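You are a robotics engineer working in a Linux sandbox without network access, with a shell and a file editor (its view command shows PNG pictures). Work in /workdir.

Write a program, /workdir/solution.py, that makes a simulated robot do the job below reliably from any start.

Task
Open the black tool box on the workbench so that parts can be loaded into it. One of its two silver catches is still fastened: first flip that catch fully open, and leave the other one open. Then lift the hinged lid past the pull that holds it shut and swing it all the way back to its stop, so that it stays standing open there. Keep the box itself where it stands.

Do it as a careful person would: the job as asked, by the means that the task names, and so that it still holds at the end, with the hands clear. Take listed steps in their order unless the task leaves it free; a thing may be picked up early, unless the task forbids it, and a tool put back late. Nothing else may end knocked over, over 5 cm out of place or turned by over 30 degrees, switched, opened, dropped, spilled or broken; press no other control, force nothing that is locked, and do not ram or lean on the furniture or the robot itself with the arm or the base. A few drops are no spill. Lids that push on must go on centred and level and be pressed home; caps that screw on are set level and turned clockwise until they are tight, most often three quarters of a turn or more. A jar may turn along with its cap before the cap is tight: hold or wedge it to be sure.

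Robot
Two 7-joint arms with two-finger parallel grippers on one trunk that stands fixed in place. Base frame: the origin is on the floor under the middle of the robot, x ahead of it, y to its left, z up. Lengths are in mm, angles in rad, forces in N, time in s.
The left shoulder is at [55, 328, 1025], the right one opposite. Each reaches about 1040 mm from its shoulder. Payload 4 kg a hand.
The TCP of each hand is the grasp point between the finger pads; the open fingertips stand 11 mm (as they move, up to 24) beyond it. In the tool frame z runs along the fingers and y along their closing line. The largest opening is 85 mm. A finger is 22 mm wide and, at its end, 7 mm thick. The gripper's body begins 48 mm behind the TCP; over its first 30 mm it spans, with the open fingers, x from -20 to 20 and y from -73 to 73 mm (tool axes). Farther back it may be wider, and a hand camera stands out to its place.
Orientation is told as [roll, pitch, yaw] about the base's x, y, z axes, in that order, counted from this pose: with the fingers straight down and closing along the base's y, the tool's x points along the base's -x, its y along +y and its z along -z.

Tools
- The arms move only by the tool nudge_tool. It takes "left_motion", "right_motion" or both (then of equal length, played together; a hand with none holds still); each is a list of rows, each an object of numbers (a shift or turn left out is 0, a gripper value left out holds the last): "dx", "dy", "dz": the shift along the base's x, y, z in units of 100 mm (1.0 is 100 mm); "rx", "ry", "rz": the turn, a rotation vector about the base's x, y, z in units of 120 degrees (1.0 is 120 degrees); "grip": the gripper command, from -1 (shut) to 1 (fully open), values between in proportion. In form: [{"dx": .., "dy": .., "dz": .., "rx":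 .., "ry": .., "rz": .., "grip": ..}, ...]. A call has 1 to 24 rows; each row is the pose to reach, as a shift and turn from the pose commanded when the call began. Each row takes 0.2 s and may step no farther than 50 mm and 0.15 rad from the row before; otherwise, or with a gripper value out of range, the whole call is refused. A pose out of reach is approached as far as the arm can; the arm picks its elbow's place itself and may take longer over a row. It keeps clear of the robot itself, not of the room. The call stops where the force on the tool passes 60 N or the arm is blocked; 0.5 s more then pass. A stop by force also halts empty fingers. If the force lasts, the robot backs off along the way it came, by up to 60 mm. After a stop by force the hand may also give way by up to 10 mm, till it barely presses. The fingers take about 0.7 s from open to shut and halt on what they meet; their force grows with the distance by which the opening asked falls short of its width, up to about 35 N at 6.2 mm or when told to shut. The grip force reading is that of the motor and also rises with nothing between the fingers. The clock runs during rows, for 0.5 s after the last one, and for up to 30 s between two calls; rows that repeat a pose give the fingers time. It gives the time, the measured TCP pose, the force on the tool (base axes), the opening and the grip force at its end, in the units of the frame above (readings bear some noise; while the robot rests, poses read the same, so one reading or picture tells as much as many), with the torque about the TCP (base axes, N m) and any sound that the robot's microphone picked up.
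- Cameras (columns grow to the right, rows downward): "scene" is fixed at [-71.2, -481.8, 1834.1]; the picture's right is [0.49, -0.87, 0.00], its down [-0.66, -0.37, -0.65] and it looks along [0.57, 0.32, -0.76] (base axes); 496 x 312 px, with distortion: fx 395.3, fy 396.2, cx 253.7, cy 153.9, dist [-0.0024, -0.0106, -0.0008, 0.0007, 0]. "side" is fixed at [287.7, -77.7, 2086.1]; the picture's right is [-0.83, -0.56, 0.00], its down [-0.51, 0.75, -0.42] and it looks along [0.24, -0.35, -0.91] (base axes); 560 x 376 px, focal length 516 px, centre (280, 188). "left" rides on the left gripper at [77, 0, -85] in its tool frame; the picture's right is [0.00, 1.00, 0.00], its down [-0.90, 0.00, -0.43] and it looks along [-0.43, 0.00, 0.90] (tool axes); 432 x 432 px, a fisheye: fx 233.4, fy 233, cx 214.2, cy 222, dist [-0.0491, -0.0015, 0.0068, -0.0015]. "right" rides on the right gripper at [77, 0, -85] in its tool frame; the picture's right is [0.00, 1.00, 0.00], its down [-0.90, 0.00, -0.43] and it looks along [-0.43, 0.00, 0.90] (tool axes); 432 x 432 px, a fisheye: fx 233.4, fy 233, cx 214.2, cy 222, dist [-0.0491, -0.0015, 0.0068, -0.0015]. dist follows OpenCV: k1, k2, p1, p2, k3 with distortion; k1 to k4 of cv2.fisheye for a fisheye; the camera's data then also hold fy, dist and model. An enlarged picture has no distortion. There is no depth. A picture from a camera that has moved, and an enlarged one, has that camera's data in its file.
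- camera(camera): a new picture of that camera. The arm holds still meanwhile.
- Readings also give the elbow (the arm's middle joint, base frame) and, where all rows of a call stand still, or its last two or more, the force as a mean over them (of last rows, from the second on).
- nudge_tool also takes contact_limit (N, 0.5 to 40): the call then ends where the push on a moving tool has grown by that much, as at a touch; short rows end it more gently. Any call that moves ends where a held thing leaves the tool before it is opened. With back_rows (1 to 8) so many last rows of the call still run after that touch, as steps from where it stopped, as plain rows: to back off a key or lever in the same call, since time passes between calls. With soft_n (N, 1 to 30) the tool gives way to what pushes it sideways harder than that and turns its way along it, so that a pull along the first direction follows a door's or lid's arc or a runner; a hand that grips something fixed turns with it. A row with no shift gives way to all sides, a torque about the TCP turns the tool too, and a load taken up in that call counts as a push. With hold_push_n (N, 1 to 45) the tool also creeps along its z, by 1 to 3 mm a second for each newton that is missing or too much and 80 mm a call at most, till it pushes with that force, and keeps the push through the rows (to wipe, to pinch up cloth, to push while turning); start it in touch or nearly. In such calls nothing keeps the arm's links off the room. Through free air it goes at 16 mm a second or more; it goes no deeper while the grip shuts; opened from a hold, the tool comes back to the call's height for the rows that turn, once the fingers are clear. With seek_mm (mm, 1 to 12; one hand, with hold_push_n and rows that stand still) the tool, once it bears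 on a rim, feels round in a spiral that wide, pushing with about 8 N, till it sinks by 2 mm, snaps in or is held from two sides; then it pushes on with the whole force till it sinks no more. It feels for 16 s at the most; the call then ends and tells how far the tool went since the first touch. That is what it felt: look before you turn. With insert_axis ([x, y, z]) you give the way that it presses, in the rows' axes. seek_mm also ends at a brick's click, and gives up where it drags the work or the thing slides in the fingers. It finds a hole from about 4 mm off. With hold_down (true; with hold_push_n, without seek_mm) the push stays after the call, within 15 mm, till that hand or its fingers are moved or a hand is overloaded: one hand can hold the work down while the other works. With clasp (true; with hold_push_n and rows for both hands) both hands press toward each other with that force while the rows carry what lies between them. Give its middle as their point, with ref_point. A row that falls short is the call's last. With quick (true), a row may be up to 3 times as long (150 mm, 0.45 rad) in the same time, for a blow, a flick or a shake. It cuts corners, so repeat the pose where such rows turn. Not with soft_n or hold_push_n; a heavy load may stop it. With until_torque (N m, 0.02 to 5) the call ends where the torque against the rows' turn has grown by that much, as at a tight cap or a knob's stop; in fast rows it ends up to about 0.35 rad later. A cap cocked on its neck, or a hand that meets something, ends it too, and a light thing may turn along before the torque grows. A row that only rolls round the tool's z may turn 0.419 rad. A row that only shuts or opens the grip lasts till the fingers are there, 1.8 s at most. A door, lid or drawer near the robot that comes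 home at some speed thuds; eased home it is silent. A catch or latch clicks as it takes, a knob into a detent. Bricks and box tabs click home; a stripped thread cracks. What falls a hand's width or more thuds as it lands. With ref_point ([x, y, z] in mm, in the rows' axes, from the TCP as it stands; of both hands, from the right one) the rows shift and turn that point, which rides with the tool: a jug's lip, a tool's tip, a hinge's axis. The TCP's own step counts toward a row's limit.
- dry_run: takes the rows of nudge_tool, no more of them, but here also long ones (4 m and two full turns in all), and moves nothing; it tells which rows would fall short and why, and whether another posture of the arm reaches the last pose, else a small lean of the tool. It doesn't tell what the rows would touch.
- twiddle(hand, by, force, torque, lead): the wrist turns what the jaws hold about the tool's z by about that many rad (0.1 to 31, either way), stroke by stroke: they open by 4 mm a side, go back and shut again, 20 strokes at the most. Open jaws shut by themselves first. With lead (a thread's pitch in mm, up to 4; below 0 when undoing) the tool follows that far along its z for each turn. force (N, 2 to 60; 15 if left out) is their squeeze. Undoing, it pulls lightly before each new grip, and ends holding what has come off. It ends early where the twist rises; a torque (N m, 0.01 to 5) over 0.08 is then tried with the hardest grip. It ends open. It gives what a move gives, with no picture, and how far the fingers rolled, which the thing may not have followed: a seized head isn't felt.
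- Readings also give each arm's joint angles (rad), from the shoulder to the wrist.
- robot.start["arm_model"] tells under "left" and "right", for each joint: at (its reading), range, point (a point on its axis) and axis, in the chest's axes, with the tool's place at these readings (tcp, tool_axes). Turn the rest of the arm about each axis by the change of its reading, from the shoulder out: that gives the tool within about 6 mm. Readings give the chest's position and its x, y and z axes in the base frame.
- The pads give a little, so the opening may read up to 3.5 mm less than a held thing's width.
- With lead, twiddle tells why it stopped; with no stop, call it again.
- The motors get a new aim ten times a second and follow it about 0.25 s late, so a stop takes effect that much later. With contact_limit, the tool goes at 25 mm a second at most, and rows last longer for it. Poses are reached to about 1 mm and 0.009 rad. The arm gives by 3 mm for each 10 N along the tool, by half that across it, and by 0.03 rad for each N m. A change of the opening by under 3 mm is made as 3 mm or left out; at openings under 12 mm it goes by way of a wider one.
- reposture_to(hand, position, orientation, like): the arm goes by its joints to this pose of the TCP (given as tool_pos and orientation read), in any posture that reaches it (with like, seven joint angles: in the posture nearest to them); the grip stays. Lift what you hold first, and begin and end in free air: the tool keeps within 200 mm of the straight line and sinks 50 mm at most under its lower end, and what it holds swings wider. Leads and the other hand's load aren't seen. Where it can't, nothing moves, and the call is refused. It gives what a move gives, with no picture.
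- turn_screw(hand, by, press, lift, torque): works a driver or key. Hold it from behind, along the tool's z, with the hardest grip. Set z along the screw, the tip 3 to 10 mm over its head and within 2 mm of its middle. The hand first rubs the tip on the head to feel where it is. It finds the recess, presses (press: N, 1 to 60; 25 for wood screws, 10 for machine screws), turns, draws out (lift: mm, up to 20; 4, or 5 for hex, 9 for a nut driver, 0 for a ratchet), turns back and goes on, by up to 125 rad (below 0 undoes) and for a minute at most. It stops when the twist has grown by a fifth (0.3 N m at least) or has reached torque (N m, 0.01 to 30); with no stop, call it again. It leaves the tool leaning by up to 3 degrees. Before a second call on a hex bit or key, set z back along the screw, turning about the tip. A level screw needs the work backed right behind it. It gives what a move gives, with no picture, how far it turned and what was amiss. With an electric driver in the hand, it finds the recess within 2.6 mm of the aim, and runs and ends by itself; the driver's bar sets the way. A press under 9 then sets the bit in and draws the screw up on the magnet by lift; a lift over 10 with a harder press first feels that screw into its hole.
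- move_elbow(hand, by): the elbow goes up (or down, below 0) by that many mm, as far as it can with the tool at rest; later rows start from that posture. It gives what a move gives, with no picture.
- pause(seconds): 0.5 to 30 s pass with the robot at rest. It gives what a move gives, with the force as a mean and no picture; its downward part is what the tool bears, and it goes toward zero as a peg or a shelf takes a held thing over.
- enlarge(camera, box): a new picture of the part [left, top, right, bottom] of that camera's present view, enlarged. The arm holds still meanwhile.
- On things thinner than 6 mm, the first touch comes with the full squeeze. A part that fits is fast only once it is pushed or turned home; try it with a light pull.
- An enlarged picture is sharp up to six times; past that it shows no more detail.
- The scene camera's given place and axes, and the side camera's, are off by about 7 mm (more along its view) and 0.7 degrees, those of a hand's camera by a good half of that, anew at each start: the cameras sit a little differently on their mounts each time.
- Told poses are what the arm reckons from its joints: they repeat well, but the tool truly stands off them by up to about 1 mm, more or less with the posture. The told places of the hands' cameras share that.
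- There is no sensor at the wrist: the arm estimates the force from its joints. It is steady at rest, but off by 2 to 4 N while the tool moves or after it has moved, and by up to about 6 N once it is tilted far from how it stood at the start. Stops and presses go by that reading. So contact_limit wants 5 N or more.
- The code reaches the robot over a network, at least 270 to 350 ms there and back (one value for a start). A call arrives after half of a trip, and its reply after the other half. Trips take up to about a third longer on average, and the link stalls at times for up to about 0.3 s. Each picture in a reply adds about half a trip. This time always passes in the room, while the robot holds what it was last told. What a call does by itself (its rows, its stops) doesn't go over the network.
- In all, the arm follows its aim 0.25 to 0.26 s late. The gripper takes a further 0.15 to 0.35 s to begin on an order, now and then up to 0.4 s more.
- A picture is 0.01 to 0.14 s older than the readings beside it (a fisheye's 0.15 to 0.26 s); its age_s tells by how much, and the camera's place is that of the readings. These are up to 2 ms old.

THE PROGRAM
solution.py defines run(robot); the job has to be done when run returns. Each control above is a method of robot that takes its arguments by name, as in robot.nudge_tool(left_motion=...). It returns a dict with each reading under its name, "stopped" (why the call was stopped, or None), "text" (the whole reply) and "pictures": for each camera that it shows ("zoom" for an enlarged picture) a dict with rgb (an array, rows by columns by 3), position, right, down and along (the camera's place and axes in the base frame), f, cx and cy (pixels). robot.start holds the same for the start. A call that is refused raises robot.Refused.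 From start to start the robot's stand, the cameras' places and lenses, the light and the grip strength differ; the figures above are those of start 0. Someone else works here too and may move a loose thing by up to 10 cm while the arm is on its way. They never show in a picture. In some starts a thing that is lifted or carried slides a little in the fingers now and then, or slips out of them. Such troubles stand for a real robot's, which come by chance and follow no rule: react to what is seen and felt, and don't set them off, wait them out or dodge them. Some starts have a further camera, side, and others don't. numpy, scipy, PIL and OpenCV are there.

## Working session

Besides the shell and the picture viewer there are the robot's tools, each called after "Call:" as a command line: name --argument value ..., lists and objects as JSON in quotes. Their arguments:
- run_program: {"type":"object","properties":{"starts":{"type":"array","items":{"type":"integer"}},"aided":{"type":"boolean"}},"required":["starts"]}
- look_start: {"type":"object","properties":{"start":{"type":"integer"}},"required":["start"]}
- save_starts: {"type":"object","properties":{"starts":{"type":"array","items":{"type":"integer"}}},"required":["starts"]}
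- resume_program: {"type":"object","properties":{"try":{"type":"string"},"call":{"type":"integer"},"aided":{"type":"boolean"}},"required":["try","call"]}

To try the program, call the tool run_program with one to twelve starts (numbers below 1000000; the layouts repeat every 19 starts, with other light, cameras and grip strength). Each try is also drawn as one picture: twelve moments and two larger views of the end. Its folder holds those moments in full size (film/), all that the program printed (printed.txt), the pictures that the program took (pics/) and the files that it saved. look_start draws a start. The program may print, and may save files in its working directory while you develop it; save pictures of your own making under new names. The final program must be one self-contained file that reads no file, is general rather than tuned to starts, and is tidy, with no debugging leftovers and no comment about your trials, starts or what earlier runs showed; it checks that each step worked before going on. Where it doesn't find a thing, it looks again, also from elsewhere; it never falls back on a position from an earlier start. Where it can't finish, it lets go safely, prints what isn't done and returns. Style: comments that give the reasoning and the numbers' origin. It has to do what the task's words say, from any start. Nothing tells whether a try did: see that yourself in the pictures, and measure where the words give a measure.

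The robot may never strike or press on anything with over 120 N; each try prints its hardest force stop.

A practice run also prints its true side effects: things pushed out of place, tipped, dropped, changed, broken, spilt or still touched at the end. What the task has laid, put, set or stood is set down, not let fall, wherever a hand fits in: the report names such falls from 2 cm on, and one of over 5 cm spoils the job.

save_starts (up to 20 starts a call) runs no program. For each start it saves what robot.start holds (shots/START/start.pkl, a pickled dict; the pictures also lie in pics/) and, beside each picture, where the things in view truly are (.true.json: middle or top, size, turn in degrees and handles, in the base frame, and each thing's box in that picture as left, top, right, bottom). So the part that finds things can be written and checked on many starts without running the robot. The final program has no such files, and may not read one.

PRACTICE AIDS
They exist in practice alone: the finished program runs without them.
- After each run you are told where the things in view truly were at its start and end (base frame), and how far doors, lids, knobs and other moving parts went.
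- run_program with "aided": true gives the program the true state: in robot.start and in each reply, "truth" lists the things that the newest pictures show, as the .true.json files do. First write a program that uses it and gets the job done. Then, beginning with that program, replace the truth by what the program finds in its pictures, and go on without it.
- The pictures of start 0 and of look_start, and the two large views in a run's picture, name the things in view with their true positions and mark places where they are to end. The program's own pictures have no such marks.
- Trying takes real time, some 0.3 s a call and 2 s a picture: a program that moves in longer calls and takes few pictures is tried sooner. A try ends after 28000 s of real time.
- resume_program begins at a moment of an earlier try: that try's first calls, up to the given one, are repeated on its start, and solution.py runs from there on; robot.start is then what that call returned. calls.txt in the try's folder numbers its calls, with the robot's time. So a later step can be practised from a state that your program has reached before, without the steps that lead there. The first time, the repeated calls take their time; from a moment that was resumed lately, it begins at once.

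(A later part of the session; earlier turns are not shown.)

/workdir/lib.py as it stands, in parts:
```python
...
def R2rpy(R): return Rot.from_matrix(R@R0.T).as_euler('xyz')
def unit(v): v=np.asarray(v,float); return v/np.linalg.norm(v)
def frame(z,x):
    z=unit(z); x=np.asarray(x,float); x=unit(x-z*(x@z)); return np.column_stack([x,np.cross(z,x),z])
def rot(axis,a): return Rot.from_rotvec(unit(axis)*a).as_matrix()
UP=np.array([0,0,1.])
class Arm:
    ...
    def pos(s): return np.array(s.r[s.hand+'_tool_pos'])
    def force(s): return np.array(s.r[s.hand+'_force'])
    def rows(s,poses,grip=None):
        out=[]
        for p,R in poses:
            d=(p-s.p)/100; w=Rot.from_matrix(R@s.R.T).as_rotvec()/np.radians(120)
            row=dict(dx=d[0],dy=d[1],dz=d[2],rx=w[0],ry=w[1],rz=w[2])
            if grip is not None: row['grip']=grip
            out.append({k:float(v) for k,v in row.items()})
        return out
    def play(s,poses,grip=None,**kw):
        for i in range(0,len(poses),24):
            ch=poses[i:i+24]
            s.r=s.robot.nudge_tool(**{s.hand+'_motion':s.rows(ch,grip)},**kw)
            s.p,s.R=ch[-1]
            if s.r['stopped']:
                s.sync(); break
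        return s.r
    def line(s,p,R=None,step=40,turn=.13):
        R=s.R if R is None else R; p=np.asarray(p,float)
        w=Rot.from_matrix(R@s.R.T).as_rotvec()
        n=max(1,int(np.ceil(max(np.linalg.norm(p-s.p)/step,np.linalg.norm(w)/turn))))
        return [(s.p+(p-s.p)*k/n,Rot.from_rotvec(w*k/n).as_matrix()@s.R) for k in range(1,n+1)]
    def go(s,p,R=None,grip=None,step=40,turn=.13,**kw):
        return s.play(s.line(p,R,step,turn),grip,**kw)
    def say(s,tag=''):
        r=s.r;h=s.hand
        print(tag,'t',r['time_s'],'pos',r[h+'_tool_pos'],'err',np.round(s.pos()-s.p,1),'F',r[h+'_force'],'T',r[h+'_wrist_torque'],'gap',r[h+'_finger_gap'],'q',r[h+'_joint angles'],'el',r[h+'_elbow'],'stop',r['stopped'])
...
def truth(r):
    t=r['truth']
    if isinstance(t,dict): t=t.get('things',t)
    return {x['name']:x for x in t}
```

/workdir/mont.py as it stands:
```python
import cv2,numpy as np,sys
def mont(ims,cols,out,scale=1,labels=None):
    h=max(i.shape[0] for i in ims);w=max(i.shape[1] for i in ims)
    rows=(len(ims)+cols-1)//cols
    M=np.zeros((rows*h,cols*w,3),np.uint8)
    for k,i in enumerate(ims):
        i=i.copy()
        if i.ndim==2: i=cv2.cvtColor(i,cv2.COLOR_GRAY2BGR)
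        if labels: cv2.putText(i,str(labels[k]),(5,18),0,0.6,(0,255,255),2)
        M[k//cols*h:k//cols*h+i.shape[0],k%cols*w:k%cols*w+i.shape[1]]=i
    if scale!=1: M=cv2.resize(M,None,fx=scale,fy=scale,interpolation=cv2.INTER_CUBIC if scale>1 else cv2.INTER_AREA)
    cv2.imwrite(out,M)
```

View /workdir/v/a.png

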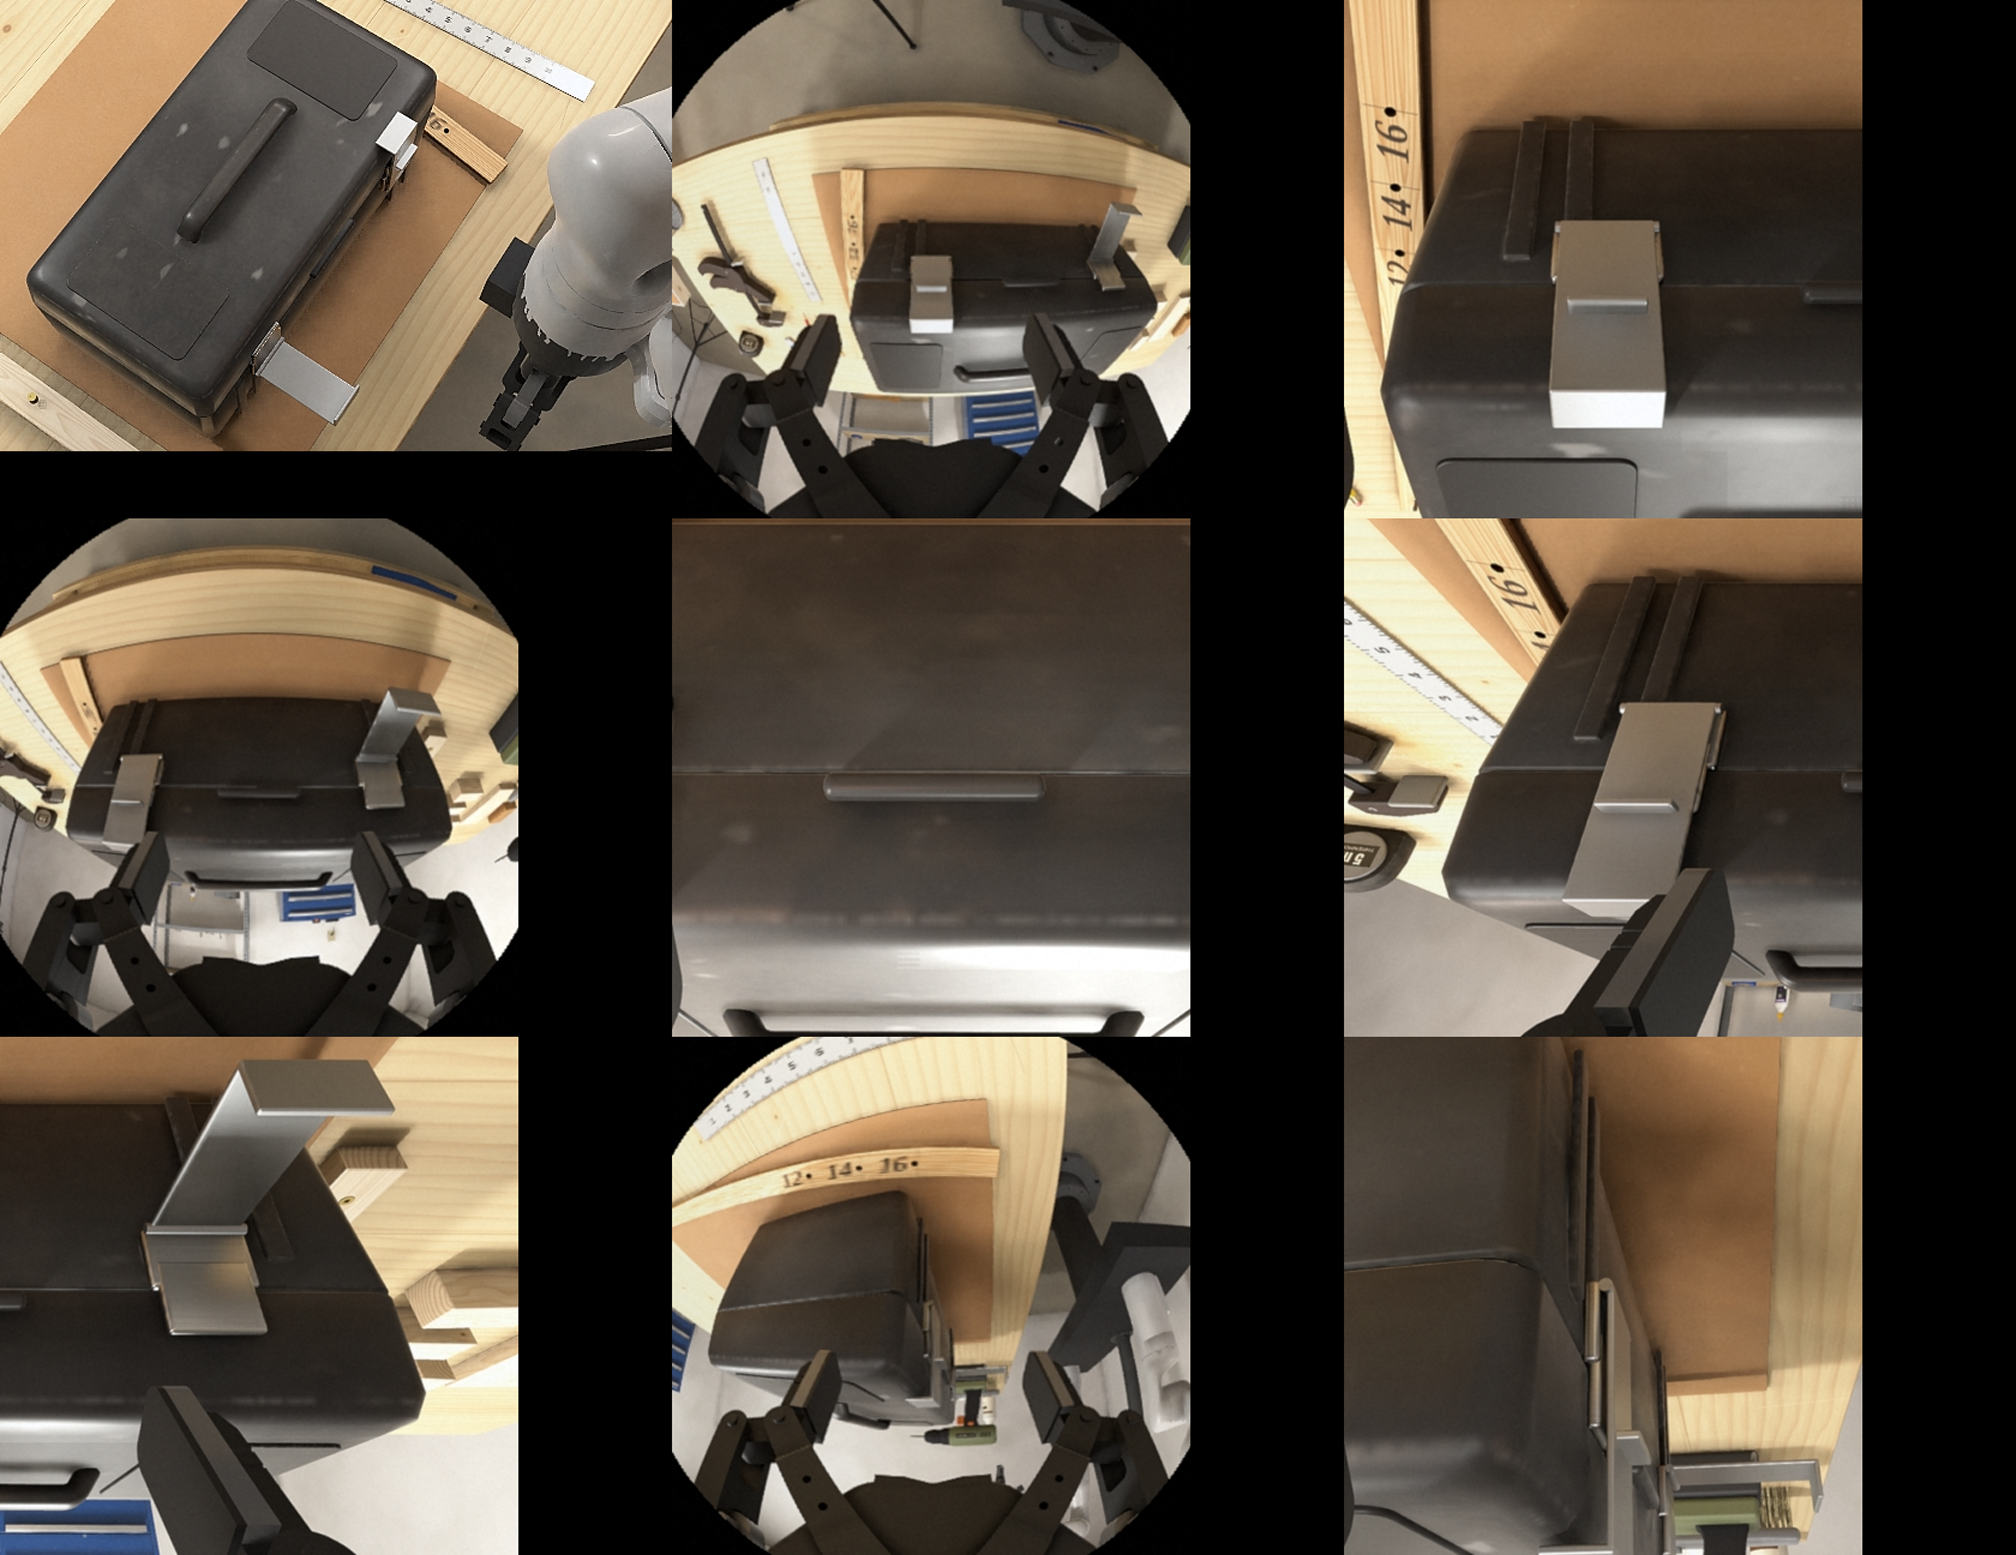

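```bash
cd /workdir; cat > cam.py <<'E'
import numpy as np, cv2, json
def load(base):
    c=json.load(open(base+'.json')); 
    for k in ('position','right','down','along'): c[k]=np.array(c[k],float)
    c['rgb']=cv2.imread(base+'.png')[:,:,::-1].copy(); return c
def project(pic,P):
    P=np.asarray(P,float); d=P-pic['position']
    x,y,z=d@pic['right'],d@pic['down'],d@pic['along']
    k=pic.get('dist')
    if pic.get('model')=='fisheye':
        r=np.hypot(x,y)+1e-9; t=np.arctan2(r,z); t2=t*t
        s=t*(1+t2*(k[0]+t2*(k[1]+t2*(k[2]+t2*k[3]))))/r
        a,b=x*s,y*s
    else:
        a,b=x/z,y/z
        if k is not None:
            r2=a*a+b*b; g=1+r2*(k[0]+r2*(k[1]+r2*k[4]))
            a,b=a*g+2*k[2]*a*b+k[3]*(r2+2*a*a), b*g+k[2]*(r2+2*b*b)+2*k[3]*a*b
    return np.stack([pic['cx']+pic['f']*a,pic['cy']+pic.get('fy',pic['f'])*b],-1)
def rect(pic,o,ea,eb,ra,rb,s):
    a=np.arange(ra[0],ra[1],1/s); b=np.arange(rb[0],rb[1],1/s)
    P=np.array(o)+a[None,:,None]*np.array(ea)+b[:,None,None]*np.array(eb)
    uv=project(pic,P).astype(np.float32)
    return cv2.remap(pic['rgb'],uv[...,0],uv[...,1],cv2.INTER_CUBIC)
def grid(im,ra,rb,s,step=10,lab=lambda a:a,labb=lambda b:b):
    im=im.copy()
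    for a in range(int(np.ceil(ra[0]/step))*step,ra[1],step):
        x=int((a-ra[0])*s); cv2.line(im,(x,0),(x,8),(0,255,0),1); 
        if a%(2*step)==0: cv2.putText(im,str(lab(a)),(x-12,20),0,.35,(0,255,0),1)
        for b in range(int(np.ceil(rb[0]/step))*step,rb[1],step): cv2.circle(im,(x,int((b-rb[0])*s)),1,(0,255,0),-1)
    for b in range(int(np.ceil(rb[0]/step))*step,rb[1],step):
        y=int((b-rb[0])*s); cv2.putText(im,str(labb(b)),(0,y+4),0,.35,(0,255,0),1)
    return im
E
python3 -c "
from cam import *; from mont import *
D='runs/002_start0/pics/'
ims=[]
for n,ra in (('004_zoom',(-100,100)),('009_zoom',(-100,100)),('008_zoom',(12,212)),('010_zoom',(124,324))):
    p=load(D+n); rb=(-1010,-790)
    im=rect(p,[488,-572,0],[0,1,0],[0,0,-1],ra,rb,3)
    im=(255*(im/255.)**.6).astype(np.uint8)
    ims.append(grid(im,ra,rb,3,labb=lambda b:-b)[:,:,::-1])
mont(ims,2,'v/a.png')
"
```

```text
(no output)
```

View /workdir/v/a.png

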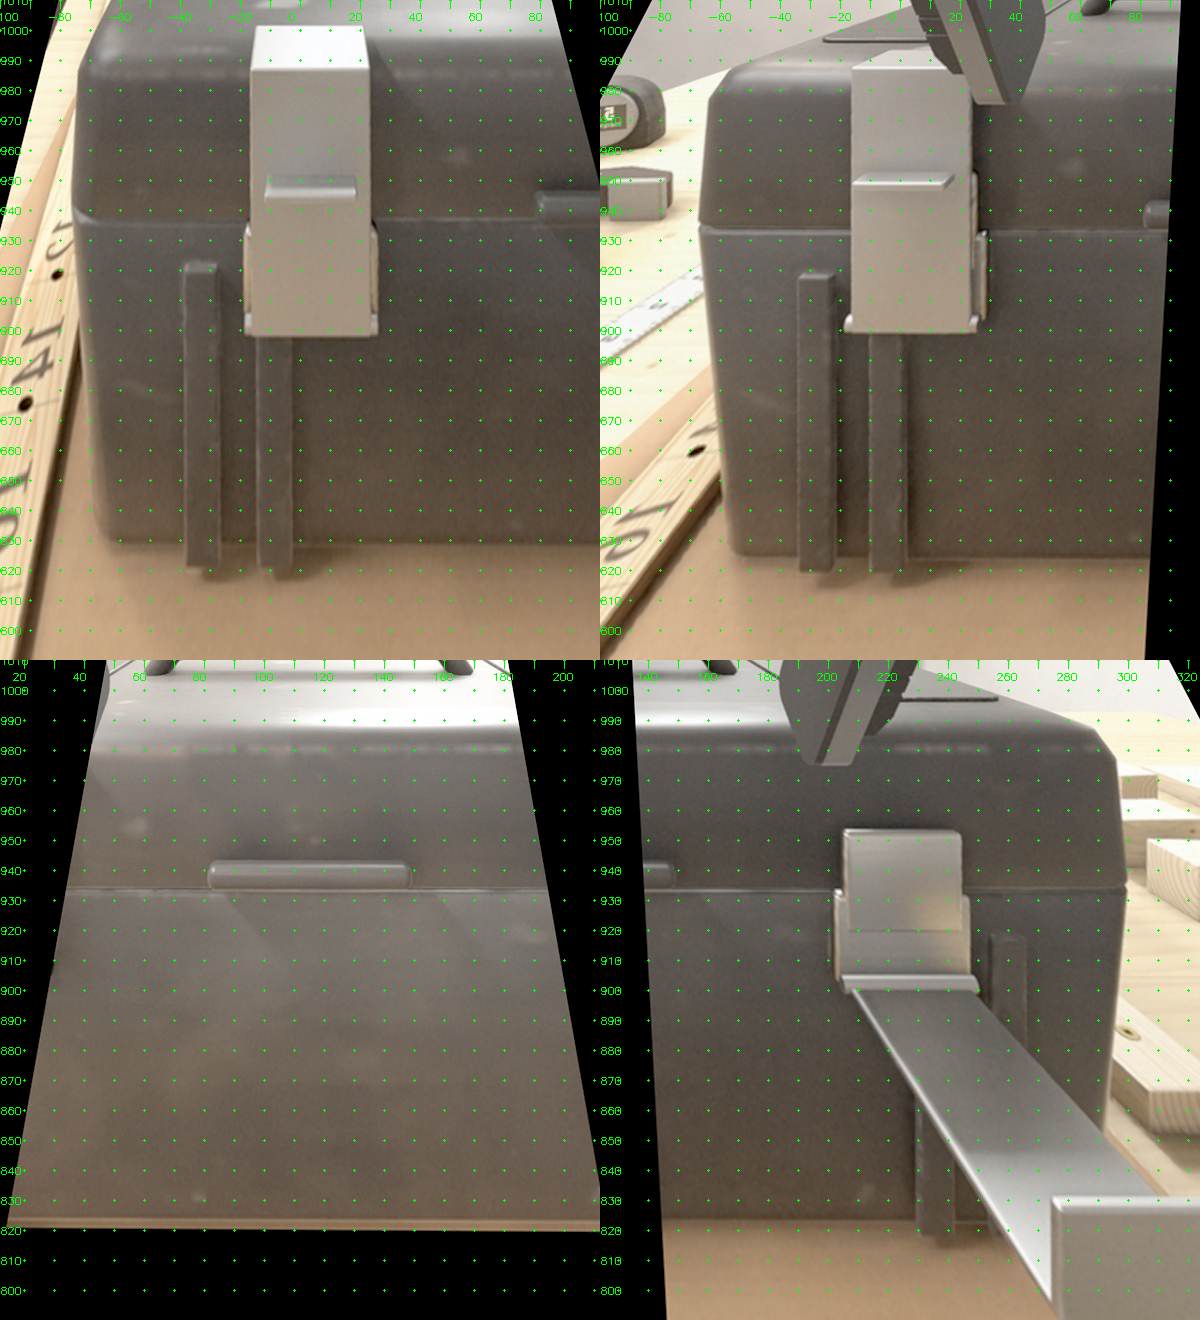

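```bash
cd /workdir; cat >> lib.py <<'E'
def state(r):
    T=truth(r)
    return {k[9:]:(v.get('now'),v['centre'],v.get('pivot'),v.get('yaw'),v.get('tilt')) for k,v in T.items() if k.startswith('tool box')}
def boxframe(r):
    L=truth(r)['tool box lid']; v=unit(L['axis']); u=np.cross(v,UP)
    return np.array(L['pivot'],float),u,v
E
cat lib.py > solution.py; cat >> solution.py <<'E'
def run(robot):
    A=Arm(robot,'right')
    H,u,v=boxframe(robot.start)
    P=H-217*u-112*v-28*UP
    ph=np.radians(45)
    z=u*np.cos(ph)-UP*np.sin(ph); R=frame(z,-UP); x=R[:,0]
    def tcp(pt): return pt-22.5*z+11*x
    c=P+72*UP+5*u
    d=robot.dry_run(right_motion=A.rows([(tcp(c)-60*z,R),(tcp(c),R),(tcp(c)-70*u-70*UP,R),(tcp(c)+700*u,R)]))
    print(d)
    A.go(tcp(c)-60*z,R,grip=0.3); A.say('pre')
    robot.camera(camera='right')
    A.go(tcp(c)-10*z); A.say('near')
    A.go(tcp(c)+10*z,step=2,contact_limit=5); A.say('touch'); print(A.r['text'][:200]); print(state(A.r))
    print('corner',A.pos()+21*z-11*x-P)
    A.go(A.pos()-2.5*z); A.say('back')
    robot.camera(camera='right')
    A.play([(A.p,R)]*5,grip=-1); A.say('grip');print(state(A.r))
    robot.camera(camera='right')
    g=A.p+18*z-11*x; off=A.p-g
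    for a in [2,4,6,9,12,16,22,30,40,50,60,70,80,85,90]:
        A.go(P+rot(v,-np.radians(a))@(g-P)+off,step=5); A.say(str(a)); print(state(A.r)); print([l for l in A.r['text'].split('\n') if 'sound' in l or 'click' in l])
    robot.camera(camera='right')
    A.play([(A.p,R)]*5,grip=.5); A.say('open');print(state(A.r))
    A.go(A.p-60*z); print(state(A.r))
    robot.camera(camera='right')
    r=robot.camera(camera='side'); print(truth(r))
E
```

```text
(no output)
```

Call:
run_program --starts '[0]' --aided true

```text
start 0: the program ran to its end; ended at 38 s after 29 calls; force stops 0; side effects: none; picture: runs/003_start0/film.png
truly, at the start (base frame, mm): tool box right catch middle [489.0, -572.0, 953.0], turned to -0.0 degrees (shut 0.0, open 90.0); tool box lid middle [599.0, -460.0, 970.0], turned to -0.0 degrees (shut 0.0, open 105.0); glue bottle cap middle [410.0, 350.0, 960.0], turned 90.0 degrees; wood glue bottle middle [410.0, 350.0, 875.0], turned 90.0 degrees; wood scrap middle [454.0, 228.0, 808.0], turned 150.0 degrees; steel parts dish middle [470.0, 215.0, 816.0], turned 180.0 degrees; wood scrap middle [488.0, 227.0, 808.0], turned -160.0 degrees; wood scrap middle [455.0, 200.0, 808.0], turned -175.0 degrees; glue dish middle [540.0, 330.0, 813.0], turned 180.0 degrees; wood scrap middle [484.0, 199.0, 809.0], turned -105.0 degrees; hand brush middle [525.0, 100.0, 839.0], turned 180.0 degrees; tool box left catch middle [436.0, -348.0, 901.0], turned to 90.0 degrees (shut 0.0, open 90.0); glue cup middle [615.0, 370.0, 825.0], turned 180.0 degrees; drill direction switch middle [474.0, -44.0, 964.0], slid to 4.0 (shut -4.0, open 4.0); cordless drill middle [481.0, -40.0, 936.0], turned 0.0 degrees; drill trigger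 middle [502.0, -40.0, 952.0], slid to -0.0 (shut 0.0, open 9.0)
truly, at the end (base frame, mm): tool box right catch middle [416.0, -574.0, 903.0], turned to 87.8 degrees (shut 0.0, open 90.0); tool box lid middle [580.0, -464.0, 970.0], turned to -0.0 degrees (shut 0.0, open 105.0); glue bottle cap middle [410.0, 350.0, 960.0], turned 90.0 degrees; tool box left catch middle [419.0, -350.0, 901.0], turned to 90.0 degrees (shut 0.0, open 90.0); wood glue bottle middle [410.0, 350.0, 875.0], turned 90.0 degrees; tool box middle [581.0, -464.0, 865.0], turned -91.0 degrees; aluminium ruler middle [535.0, -810.0, 801.0], turned -177.0 degrees; hardboard blank middle [655.0, -486.0, 802.0], turned 180.0 degrees; wood scrap middle [454.0, 228.0, 808.0], turned 150.0 degrees; steel parts dish middle [470.0, 215.0, 816.0], turned 180.0 degrees; wood scrap middle [488.0, 227.0, 808.0], turned -160.0 degrees; wood scrap middle [455.0, 200.0, 808.0], turned -175.0 degrees; glue dish middle [540.0, 330.0, 813.0], turned 180.0 degrees; wood scrap middle [484.0, 199.0, 809.0], turned -105.0 degrees; short compass strip middle [662.0, -708.0, 807.0], turned 172.0 degrees; hand brush middle [525.0, 100.0, 839.0], turned 180.0 degrees
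truly, parts that move: tool box right catch turns from 0 (shut) to 90 (open) degrees: -0 at the start, -0 to 87.8 on the way, 87.8 at the end; tool box lid turns from 0 (shut) to 105 (open) degrees: -0 at the start, -0 to -0 on the way, -0 at the end; tool box left catch turns from 0 (shut) to 90 (open) degrees: 90 at the start, 90 to 90 on the way, 90 at the end; drill direction switch slides from -4 (shut) to 4 (open) mm: 4 at the start, 4 to 4 on the way, 4 at the end; drill trigger slides from 0 (shut) to 9 (open) mm: -0 at the start, -0 to -0 on the way, -0 at the end
': (90.0, [419.0, -350.0, 901.0], [471.0, -350.0, 900.0], None, None), '': (None, [581.0, -464.0, 865.0], None, -91.0, 0)}
{'tool box right catch': {'name': 'tool box right catch', 'centre': [416.0, -574.0, 903.0], 'handles': [[418.0, -574.0, 895.0]], 'moves': 'turns', 'axis': [-0.01, -1.0, 0.0], 'pivot': [469.0, -574.0, 900.0], 'now': 87.8, 'shut_open': [0.0, 90.0]}, 'tool box lid': {'name': 'tool box lid', 'centre': [580.0, -464.0, 970.0], 'handles': [[474.0, -462.0, 934.0]], 'moves': 'turns', 'axis': [0.01, 1.0, 0.0], 'pivot': [687.0, -465.0, 928.0], 'now': -0.0, 'shut_open': [0.0, 105.0]}, 'glue bottle cap': {'name': 'glue bottle cap', 'centre': [410.0, 350.0, 960.0], 'size': [32.0, 32.0, 42.0], 'yaw': 90.0, 'tilt': 0, 'foot_top_z': [939.0, 981.0]}, 'tool box left catch': {'name': 'tool box left catch', 'centre': [419.0, -350.0, 901.0], 'handles': [[421.0, -350.0, 893.0]], 'moves': 'turns', 'axis': [-0.01, -1.0, 0.0], 'pivot': [471.0, -350.0, 900.0], 'now': 90.0, 'shut_open': [0.0, 90.0]}, 'wood glue bottle': {'name': 'wood glue bottle', 'centre': [410.0, 350.0, 875.0], 'size': [54.0, 54.0, 150.0], 'yaw': 90.0, 'tilt': 0, 'foot_top_z': [800.0, 950.0]}, 'tool box': {'name': 'tool box', 'centre': [581.0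, -464.0, 865.0], 'size': [400.0, 208.0, 123.0], 'yaw': -91.0, 'tilt': 0, 'foot_top_z': [803.0, 926.0]}, 'aluminium ruler': {'name': 'aluminium ruler', 'centre': [535.0, -810.0, 801.0], 'size': [305.0, 29.0, 3.0], 'yaw': -177.0, 'tilt': 0, 'foot_top_z': [800.0, 803.0]}, 'hardboard blank': {'name': 'hardboard blank', 'centre': [655.0, -486.0, 802.0], 'size': [470.0, 500.0, 3.0], 'yaw': 180.0, 'tilt': 0, 'foot_top_z': [800.0, 803.0]}, 'wood scrap': {'name': 'wood scrap', 'centre': [484.0, 199.0, 809.0], 'size': [18.0, 12.0, 10.0], 'yaw': -105.0, 'tilt': 0, 'foot_top_z': [804.0, 814.0]}, 'steel parts dish': {'name': 'steel parts dish', 'centre': [470.0, 215.0, 816.0], 'size': [116.0, 113.0, 31.0], 'yaw': 180.0, 'tilt': 0, 'foot_top_z': [800.0, 831.0]}, 'glue dish': {'name': 'glue dish', 'centre': [540.0, 330.0, 813.0], 'size': [80.0, 78.0, 27.0], 'yaw': 180.0, 'tilt': 0, 'foot_top_z': [800.0, 827.0]}, 'short compass strip': {'name': 'short compass strip', 'centre': [662.0, -708.0, 807.0], 'size': [500.0, 31.0, 8.0], 'yaw': 172.0, 'tilt': 0, 'foot_top_z': [803.0, 811.0]}, 'hand brush': {'name': 'hand brush', 'centre': [525.0, 100.0, 839.0], 'size': [284.0, 36.0, 78.0], 'yaw': 180.0, 'tilt': 0, 'foot_top_z': [800.0, 878.0], 'handles': [[610.0, 100.0, 863.0]]}}
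```

```bash
cd /workdir; cut -c1-330 runs/003_start0/printed.txt | grep -v '^\[\]' | sed -e 's/ q \[.*stop/ stop/' -e "s/'left catch[^)]*)//" -e 's/, None, None//g' -e 's/\.0\b//g'; python3 -c "
from mont import *
import glob
fs=sorted(f for f in glob.glob('runs/003_start0/pics/*right.png') if '000_' not in f)
mont([cv2.imread(f) for f in fs],3,'v/a.png',scale=1)
"
```

```text
{'stopped': None, 'text': 'right hand would fall short: row 4 (row 4: joint 4 at its end (1 is at the shoulder); short by 215 mm and 0 rad; no clear posture reaches the last pose from here)', 'right hand would fall short': 'row 4 (row 4: joint 4 at its end (1 is at the shoulder); short by 215 mm and 0 rad; no clear postu
pre t 3.1 pos [427.8, -571.6, 1022.9] err [-0.1  0.4  0.3] F [-0.3, 0.5, 0] T [-0.17, 0.03, -0.05] gap 55.1 stop None
near t 5 pos [463.8, -571.5, 987.3] err [0.6 0.5 0.1] F [0.5, -1.2, -1.5] T [0.04, 0.01, 0.16] gap 55.1 stop None
touch t 8 pos [477.5, -571.9, 973] err [ 0.1  0.1 -0.1] F [-0.4, -0.6, -1.2] T [-0.06, -0.16, 0.08] gap 55.1 stop None
time_s: 8
left_tool_pos: [373.7, 335.7, 1129.6]
left_orientation: [0, -0.002, 0]
left_force: [0.3, -0.1, -0.7]
left_wrist_torque: [-0.15, -0.16, 0.01]
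left_finger_gap: 85.1
left_gripper_force: 0
{'right catch': (-0, [489, -572, 953], [489, -572, 900]), 'lid': (-0, [599, -460, 970], [706, -460, 928]), '': (None, [600, -460, 865], None, -90, 0), }
corner [11.127417    0.1        65.92893219]
back t 9.1 pos [475.7, -571.8, 975] err [-0.   0.1  0.2] F [0.1, -0.5, -1.4] T [-0.13, -0.08, 0.1] gap 55.1 stop None
grip t 12 pos [475.8, -571.9, 974.9] err [0.1 0.  0.1] F [-0.4, -1.5, -0.7] T [0.14, -0.05, 0.59] gap 39.9 stop None
{'right catch': (-0, [489, -572, 953], [489, -572, 900]), 'lid': (-0, [599, -460, 970], [706, -460, 928]), '': (None, [600, -460, 865], None, -90, 0), }
2 t 13.9 pos [475.2, -571.6, 975] err [1.9 0.3 0. ] F [3.7, -0.4, -1.3] T [-0.21, -0.21, 0.09] gap 39.9 stop None
{'right catch': (0.4, [489, -572, 953], [489, -572, 900]), 'lid': (-0, [599, -460, 970], [706, -460, 928]), '': (None, [600, -460, 865], None, -90, 0), }
4 t 15.1 pos [472.7, -571.3, 975.1] err [ 1.9  0.6 -0. ] F [4.5, 0.1, -1.5] T [-0.25, -0.14, -0.25] gap 39.9 stop None
{'right catch': (0.9, [486, -572, 953], [487, -572, 900]), 'lid': (-0, [597, -460, 970], [704, -461, 928]), '': (None, [598, -460, 865], None, -90, 0), }
6 t 16.2 pos [470, -571.3, 975] err [ 1.6  0.6 -0.1] F [5, 0.2, -0.7] T [-0.11, 0.03, -0.13] gap 39.9 stop None
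{'right catch': (1.3, [484, -572, 953], [484, -572, 900]), 'lid': (-0, [595, -461, 970], [702, -462, 928]), '': (None, [596, -461, 865], None, -91, 0), }
9 t 17.3 pos [466.3, -571.8, 975.1] err [1.6 0.1 0.1] F [6, -0.1, 0] T [-0.07, 0.35, -0.25] gap 39.9 stop None
{'right catch': (1.6, [480, -572, 953], [481, -572, 900]), 'lid': (-0, [592, -461, 970], [699, -463, 928]), '': (None, [593, -461, 865], None, -91, 0), }
12 t 18.5 pos [461.9, -572.5, 975] err [ 0.8 -0.6  0.3] F [4, -1.1, 1.4] T [0.36, 0.37, 0.08] gap 39.9 stop None
{'right catch': (1.6, [476, -573, 953], [477, -573, 900]), 'lid': (-0, [588, -462, 970], [695, -463, 928]), '': (None, [589, -462, 865], None, -91, 0), }
16 t 19.6 pos [457.8, -572.4, 974.9] err [ 1.6 -0.5  0.8] F [5.8, -0.4, 1.7] T [-0.12, 0.29, -0.54] gap 39.9 stop None
{'right catch': (1.8, [472, -573, 953], [473, -573, 900]), 'lid': (-0, [585, -462, 970], [692, -464, 928]), '': (None, [586, -462, 865], None, -91, 0), }
22 t 20.8 pos [450.9, -572.2, 974.6] err [ 1.8 -0.3  2.2] F [6.5, 0, 6] T [0.05, 0.17, -0.11] gap 39.9 stop None
{'right catch': (6.3, [465, -572, 952], [470, -573, 900]), 'lid': (-0, [583, -463, 970], [690, -465, 928]), '': (None, [584, -463, 865], None, -91, 0), }
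30 t 22.1 pos [443, -572.6, 974.2] err [ 3.1 -0.7  5.2] F [7.4, -0.3, 8.5] T [0.24, 0.02, -0.1] gap 39.9 stop None
{'right catch': (8.6, [458, -573, 952], [465, -573, 900]), 'lid': (-0, [578, -463, 970], [685, -466, 928]), '': (None, [579, -463, 865], None, -91, 0), }
40 t 23.6 pos [430, -572.2, 970] err [ 0.8 -0.3  6.9] F [2.1, -0.1, 14.5] T [-0.14, -0.15, 0.14] gap 39.9 stop None
{'right catch': (20.2, [447, -572, 949], [464, -573, 900]), 'lid': (-0, [577, -464, 970], [684, -466, 928]), '': (None, [578, -464, 865], None, -91, 0), }
50 t 25.1 pos [418.9, -572, 963.5] err [-0.8 -0.1  8.1] F [-4.3, 2.6, 16.4] T [-0.18, -0.29, 0.15] gap 39.9 stop None
{'right catch': (32.3, [437, -572, 945], [464, -573, 900]), 'lid': (-0, [577, -464, 970], [684, -466, 928]), '': (None, [578, -464, 865], None, -91, 0), }
60 t 26.6 pos [409.7, -572.7, 951] err [-1.9 -0.8  4.9] F [-5, 1.1, 11.2] T [-0.35, -0.36, -0.03] gap 39.9 stop None
{'right catch': (47.8, [428, -573, 936], [467, -574, 900]), 'lid': (-0, [579, -464, 970], [686, -465, 928]), '': (None, [580, -464, 865], None, -91, 0), }
70 t 28.1 pos [403.1, -572.9, 940.4] err [-2.3 -1.   4.8] F [-3.7, -0.1, 9] T [-0.12, -0.19, 0] gap 39.9 stop None
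{'right catch': (60, [422, -573, 927], [467, -574, 900]), 'lid': (-0, [579, -464, 970], [686, -465, 928]), , '': (None, [580, -464, 865], None, -91, 0)}
80 t 29.7 pos [399.1, -573.3, 927.1] err [-1.9 -1.4  2.9] F [-1.3, -1.8, 4.5] T [0.03, -0.09, -0.01] gap 39.9 stop None
{'right catch': (74, [418, -574, 915], [468, -574, 900]), 'lid': (-0, [580, -464, 970], [687, -465, 928]), , '': (None, [581, -464, 865], None, -91, 0)}
85 t 31 pos [398.1, -573.4, 920.8] err [-1.5 -1.5  2.6] F [-2.8, -2.2, 4.6] T [0, 0, 0.02] gap 39.9 stop None
{'right catch': (80.5, [417, -574, 909], [468, -574, 900]), 'lid': (-0, [580, -464, 970], [687, -465, 928]), , '': (None, [581, -464, 865], None, -91, 0)}
90 t 32.3 pos [397.7, -573.3, 914.5] err [-1.  -1.4  2.3] F [-0.9, -2, 3.7] T [-0.07, -0.03, -0.05] gap 39.9 stop None
{'right catch': (86.7, [416, -574, 904], [468, -574, 900]), 'lid': (-0, [580, -464, 970], [687, -465, 928]), '': (None, [581, -464, 865], None, -91, 0), }
open t 35.4 pos [399, -571.5, 911.9] err [ 0.3  0.4 -0.3] F [0.4, -0.7, -0.1] T [-0.13, 0.07, 0.06] gap 64 stop None
{'right catch': (87.8, [416, -574, 903], [469, -574, 900]), 'lid': (-0, [580, -464, 970], [687, -465, 928]), '': (None, [581, -464, 865], None, -91, 0), }
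{'right catch': (87.8, [416, -574, 903], [469, -574, 900]), 'lid': (-0, [580, -464, 970], [687, -465, 928]), , '': (None, [581, -464, 865], None, -91, 0)}
{'tool box right catch': {'name': 'tool box right catch', 'centre': [416, -574, 903], 'handles': [[418, -574, 895]], 'moves': 'turns', 'axis': [-0.01, -1, 0], 'pivot': [469, -574, 900], 'now': 87.8, 'shut_open': [0, 90]}, 'tool box lid': {'name': 'tool box lid', 'centre': [580, -464, 970], 'handle
```

View /workdir/v/a.png

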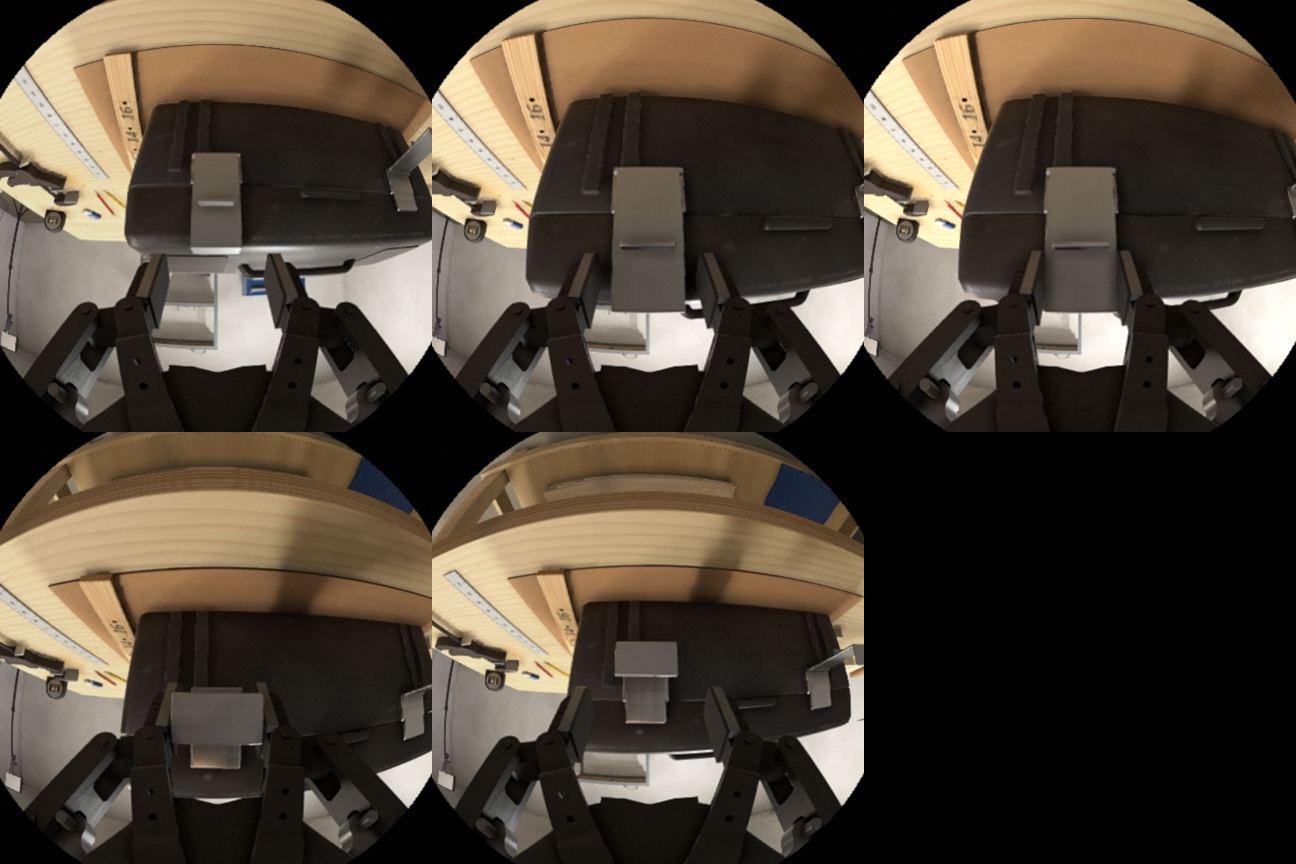

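```bash
cd /workdir; cat > kin.py <<'E'
from lib import *
class Kin:
    def __init__(s,start,hand):
        m=start['arm_model'][hand]; s.at=np.array(m['at']); s.rng=np.array(m['range'])
        s.pt=np.array(m['point'])+np.array(start['chest position']); s.ax=np.array([unit(a) for a in m['axis']])
        s.tcp=np.array(m['tcp'])+np.array(start['chest position']); s.R=np.array(m['tool_axes']).T
    def fk(s,q):
        Rs=Rot.from_rotvec(s.ax*(q-s.at)[:,None]).as_matrix()
        R=np.eye(3); t=np.zeros(3); P=[];Ax=[]
        for i in range(7):
            P.append(R@s.pt[i]+t); Ax.append(R@s.ax[i])
            t=t+R@(s.pt[i]-Rs[i]@s.pt[i]); R=R@Rs[i]
        return R@s.tcp+t,R@s.R,np.array(P),np.array(Ax)
    def ik(s,p,R,q,n=60):
        q=np.array(q,float)
        for i in range(n):
            t,Rt,P,Ax=s.fk(q)
            e=np.r_[(p-t)/300,Rot.from_matrix(R@Rt.T).as_rotvec()]
            if np.linalg.norm(e)<1e-3: break
            J=np.vstack([np.cross(Ax,t-P).T/300,Ax.T])
            dq=J.T@np.linalg.solve(J@J.T+.003*np.eye(6),e)
            q=np.clip(q+dq*min(1,.3/np.abs(dq).max()),s.rng[:,0],s.rng[:,1])
        return q,np.linalg.norm(e)
E
python3 -c "
from kin import *
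s=pickle.load(open('shots/0/start.pkl','rb'))
for h in ('left','right'):
    K=Kin(s,h); t,R,P,A=K.fk(K.at); print(t,s[h+'_tool_pos']); print(np.linalg.norm(P[3]-P[1]),np.linalg.norm(P[5]-P[3]),np.linalg.norm(t-P[5]))
    for q4 in (0.035,.3,.5,.7,2.3,2.4,2.53):
        q=K.at.copy(); q[3]=q4; t,R,P,A=K.fk(q); print(q4,np.linalg.norm(P[5]-P[1]))
K=Kin(s,'right'); print(K.fk(np.array([-1.162, 1.072, -0.852, 0.613, 0.176, 1.918, -1.14]))[0])
for i in range(19):
    s=pickle.load(open(f'shots/{i}/start.pkl','rb')); print(i,s['left_joint angles'],s['right_joint angles'],s['left_elbow'],s['right_elbow'])
"
```

```text
[ 373.5  335.9 1129.7] [373.9, 335.5, 1129.6]
420.8690295091812 314.5039745376837 309.5008077533886
0.035 735.1444504897836
0.3 726.4783750263097
0.5 711.6758824580171
0.7 689.9348167032996
2.3 311.2981807992458
2.4 279.92710547511723
2.53 239.22124775462848
[ 277.7 -366.2 1250.6] [277.7, -366.5, 1250.4]
420.7883197048132 314.42511032040676 309.5001453957655
0.035 735.0007771365847
0.3 726.5185408603797
0.5 711.8534320098241
0.7 690.2468810268507
2.3 312.3558994918
2.4 280.98652296331335
2.53 240.2599973849828
[ 470.02662755 -697.31766815  999.03761277]
0 [-1.901, -0.36, -1.351, 1.569, -0.353, 1.648, -2.606] [-1.443, -0.278, -0.778, 1.326, -0.215, 2.009, -2.548] [100.0, 181.1, 1416.1] [38.0, -212.0, 1428.1]
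1 [0.483, 0.119, -0.101, 1.073, 0.014, 1.953, 2.564] [0.45, 0.188, -0.209, 0.915, 0.042, 2.042, 2.506] [106.1, 312.0, 1443.2] [132.1, -301.0, 1437.9]
2 [0.539, 0.049, 0.031, 1.145, 0.0, 1.944, 2.632] [0.6, 0.187, -0.026, 0.986, 0.003, 1.97, 2.513] [81.1, 324.0, 1444.9] [127.0, -289.8, 1438.0]
3 [1.449, 0.305, 1.911, 1.621, -0.286, 1.621, -2.677] [1.52, -0.398, 0.89, 1.33, 0.346, 2.046, 2.634] [90.0, 201.1, 1424.0] [60.1, -489.2, 1414.0]
4 [0.429, 0.115, -0.159, 1.075, 0.019, 1.951, 2.564] [0.489, 0.051, -0.024, 1.143, 0.002, 1.946, 2.627] [105.1, 315.1, 1443.2] [81.0, -325.0, 1445.0]
5 [0.487, 0.037, -0.012, 1.161, 0.0, 1.944, 2.641] [0.52, 0.084, -0.024, 1.108, 0.002, 1.948, 2.599] [76.0, 326.9, 1444.9] [93.1, -316.8, 1444.1]
6 [1.866, -0.536, 1.19, 1.62, 0.501, 1.717, 2.492] [1.538, -0.365, 0.944, 1.312, 0.323, 2.026, 2.663] [130.2, 528.0, 1390.1] [63.0, -474.9, 1420.0]
7 [0.426, 0.112, -0.159, 1.08, 0.019, 1.95, 2.562] [0.499, 0.08, -0.042, 1.114, 0.003, 1.948, 2.602] [104.1, 316.0, 1443.0] [92.0, -319.0, 1444.0]
8 [0.482, 0.11, -0.093, 1.08, 0.01, 1.951, 2.571] [0.585, 0.169, -0.031, 1.009, 0.005, 1.963, 2.529] [102.9, 314.1, 1443.0] [122.0, -294.9, 1440.0]
9 [0.616, 0.183, -0.005, 0.99, 0.0, 1.967, 2.522] [0.513, 0.086, -0.033, 1.107, 0.003, 1.95, 2.597] [125.9, 290.2, 1438.2] [94.1, -317.2, 1443.9]
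10 [0.408, 0.054, -0.112, 1.143, 0.007, 1.946, 2.623] [0.538, 0.168, -0.089, 1.014, 0.014, 1.962, 2.52] [82.1, 326.0, 1445.0] [123.0, -299.1, 1440.1]
11 [0.496, 0.147, -0.098, 0.96, 0.017, 2.037, 2.557] [0.593, 0.201, -0.054, 0.969, 0.012, 1.972, 2.498] [115.9, 306.2, 1440.9] [132.0, -287.9, 1436.9]
12 [0.49, 0.138, -0.115, 1.049, 0.017, 1.955, 2.545] [0.452, 0.087, -0.101, 1.107, 0.009, 1.948, 2.59] [113.0, 308.0, 1442.1] [95.0, -319.1, 1444.0]
13 [0.473, 0.082, -0.073, 1.114, 0.007, 1.948, 2.599] [0.522, 0.063, 0.0, 1.133, 0.0, 1.946, 2.62] [92.0, 319.1, 1444.0] [86.0, -321.1, 1445.1]
14 [0.51, 0.024, 0.019, 1.173, 0.0, 1.943, 2.653] [0.583, 0.222, -0.093, 0.942, 0.023, 1.977, 2.477] [71.0, 329.9, 1444.9] [140.1, -284.1, 1435.0]
15 [0.522, 0.106, -0.047, 1.086, 0.003, 1.948, 2.576] [0.602, 0.19, -0.03, 0.983, 0.007, 1.969, 2.513] [101.0, 312.9, 1443.1] [128.0, -290.2, 1438.1]
16 [0.374, 0.122, -0.236, 1.07, 0.031, 1.953, 2.546] [0.518, 0.087, -0.024, 1.107, 0.002, 1.95, 2.599] [108.1, 316.9, 1442.9] [94.0, -317.1, 1444.1]
17 [0.325, 0.091, -0.25, 1.105, 0.024, 1.946, 2.578] [0.496, 0.07, -0.037, 1.124, 0.003, 1.948, 2.611] [96.0, 324.0, 1443.9] [88.0, -321.0, 1445.0]
18 [0.415, 0.155, -0.23, 1.028, 0.037, 1.958, 2.513] [0.586, 0.215, -0.082, 0.951, 0.019, 1.977, 2.484] [120.1, 309.0, 1441.1] [136.9, -285.0, 1435.8]
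```

```bash
cd /workdir; cat >> lib.py <<'E'
def brief(r):
    T=truth(r); o=''
    for k,n in (('tool box right catch','C'),('tool box left catch','LC'),('tool box lid','L')):
        if k in T: o+=f" {n}={T[k]['now']}"
    if 'tool box lid' in T: L=T['tool box lid']; o+=f" hinge={np.array(L['pivot']).astype(int)} ax={L['axis']}"
    if 'tool box right catch' in T: o+=f" piv={np.array(T['tool box right catch']['pivot']).astype(int)}"
    o+=' '.join(l for l in r['text'].split('\n') if any(w in l for w in('sound','click','thud','heard')))
    return o
def log(A,tag,B):
    r=A.r;h=A.hand
    print(tag,'err',np.round((A.pos()-A.p)@B,1),'F',np.round(A.force()@B,1),'T',np.round(np.array(r[h+'_wrist_torque'])@B,2),'gap',r[h+'_finger_gap'],brief(r) if 'truth' in r else '',r['stopped'] or '')
def posture(K,p,R,seed=0):
    rng=np.random.default_rng(seed); best=None
    for i in range(40):
        q0=rng.uniform(K.rng[:,0],K.rng[:,1])*.7
        q,e=K.ik(p,R,q0)
        if e>2e-3: continue
        P=K.fk(q)[2]
        m=np.minimum(q-K.rng[:,0],K.rng[:,1]-q)
        sc=P[3][2]/300-np.sum(np.exp(-m/.5))*2-.1*np.abs(q-K.at)[:6].sum()
        if best is None or sc>best[0]: best=(sc,q)
    return None if best is None else best[1]
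def repost(A,K,p,R):
    q=posture(K,p,R); print('posture',np.round(q,2))
    A.r=A.robot.reposture_to(hand=A.hand,position=[float(a) for a in p],orientation=[float(a) for a in R2rpy(R)],like=[float(a) for a in q]); A.p,A.R=np.array(p),R; A.say('repost')
E
mk(){ (cat lib.py; tail -n +2 kin.py; cat) > solution.py; }; mk <<'E'
def run(robot):
    A=Arm(robot,'right'); K=Kin(robot.start,'right')
    H,u,v=boxframe(robot.start); B=np.column_stack([u,v,UP])
    P=H-217*u-112*v-28*UP
    ph=np.radians(45)
    z=u*np.cos(ph)-UP*np.sin(ph); R=frame(z,UP); x=R[:,0]
    g=P+78*UP+0*u
    p=g-12*z
    repost(A,K,p-180*z,R)
    robot.camera(camera='right')
    A.go(p-50*z,R,grip=0.3); A.say('pre')
    robot.camera(camera='right')
    A.go(p,step=10); log(A,'near',B); A.say()
    robot.camera(camera='right')
    A.play([(A.p,R)]*5,grip=-1); log(A,'grip',B)
    for a in [2,4,6,9,12,16,22,30,40,45,55,65,75,85,90,92]:
        Q=rot(v,-np.radians(a)); Q2=rot(v,-np.radians(min(a,45)))
        A.go(P+Q@(g-P)+Q2@(p-g),Q2@R,step=5,turn=.06); log(A,str(a),B)
    A.say()
    robot.camera(camera='right')
    A.play([(A.p,A.R)]*5,grip=.5); log(A,'open',B)
    A.go(A.p-50*u+30*UP); log(A,'away',B)
    robot.camera(camera='right')
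    H,u,v=boxframe(A.r)
    ph=np.radians(15)
    z=u*np.cos(ph)-UP*np.sin(ph); R=frame(z,-v); up=np.cross(z,v)
    tip=H-214*u-6*UP
    p=tip+42.5*up-11*z
    A.go(A.p+100*UP); A.go(p-80*z+30*UP,R,grip=1); A.say('pre')
    robot.camera(camera='right')
    A.go(p-20*u); A.go(p,step=5); log(A,'at',B)
    robot.camera(camera='right')
    for k in range(4):
        A.go(A.p+2*u); log(A,f'in {k}',B)
E
```

```text
(no output)
```

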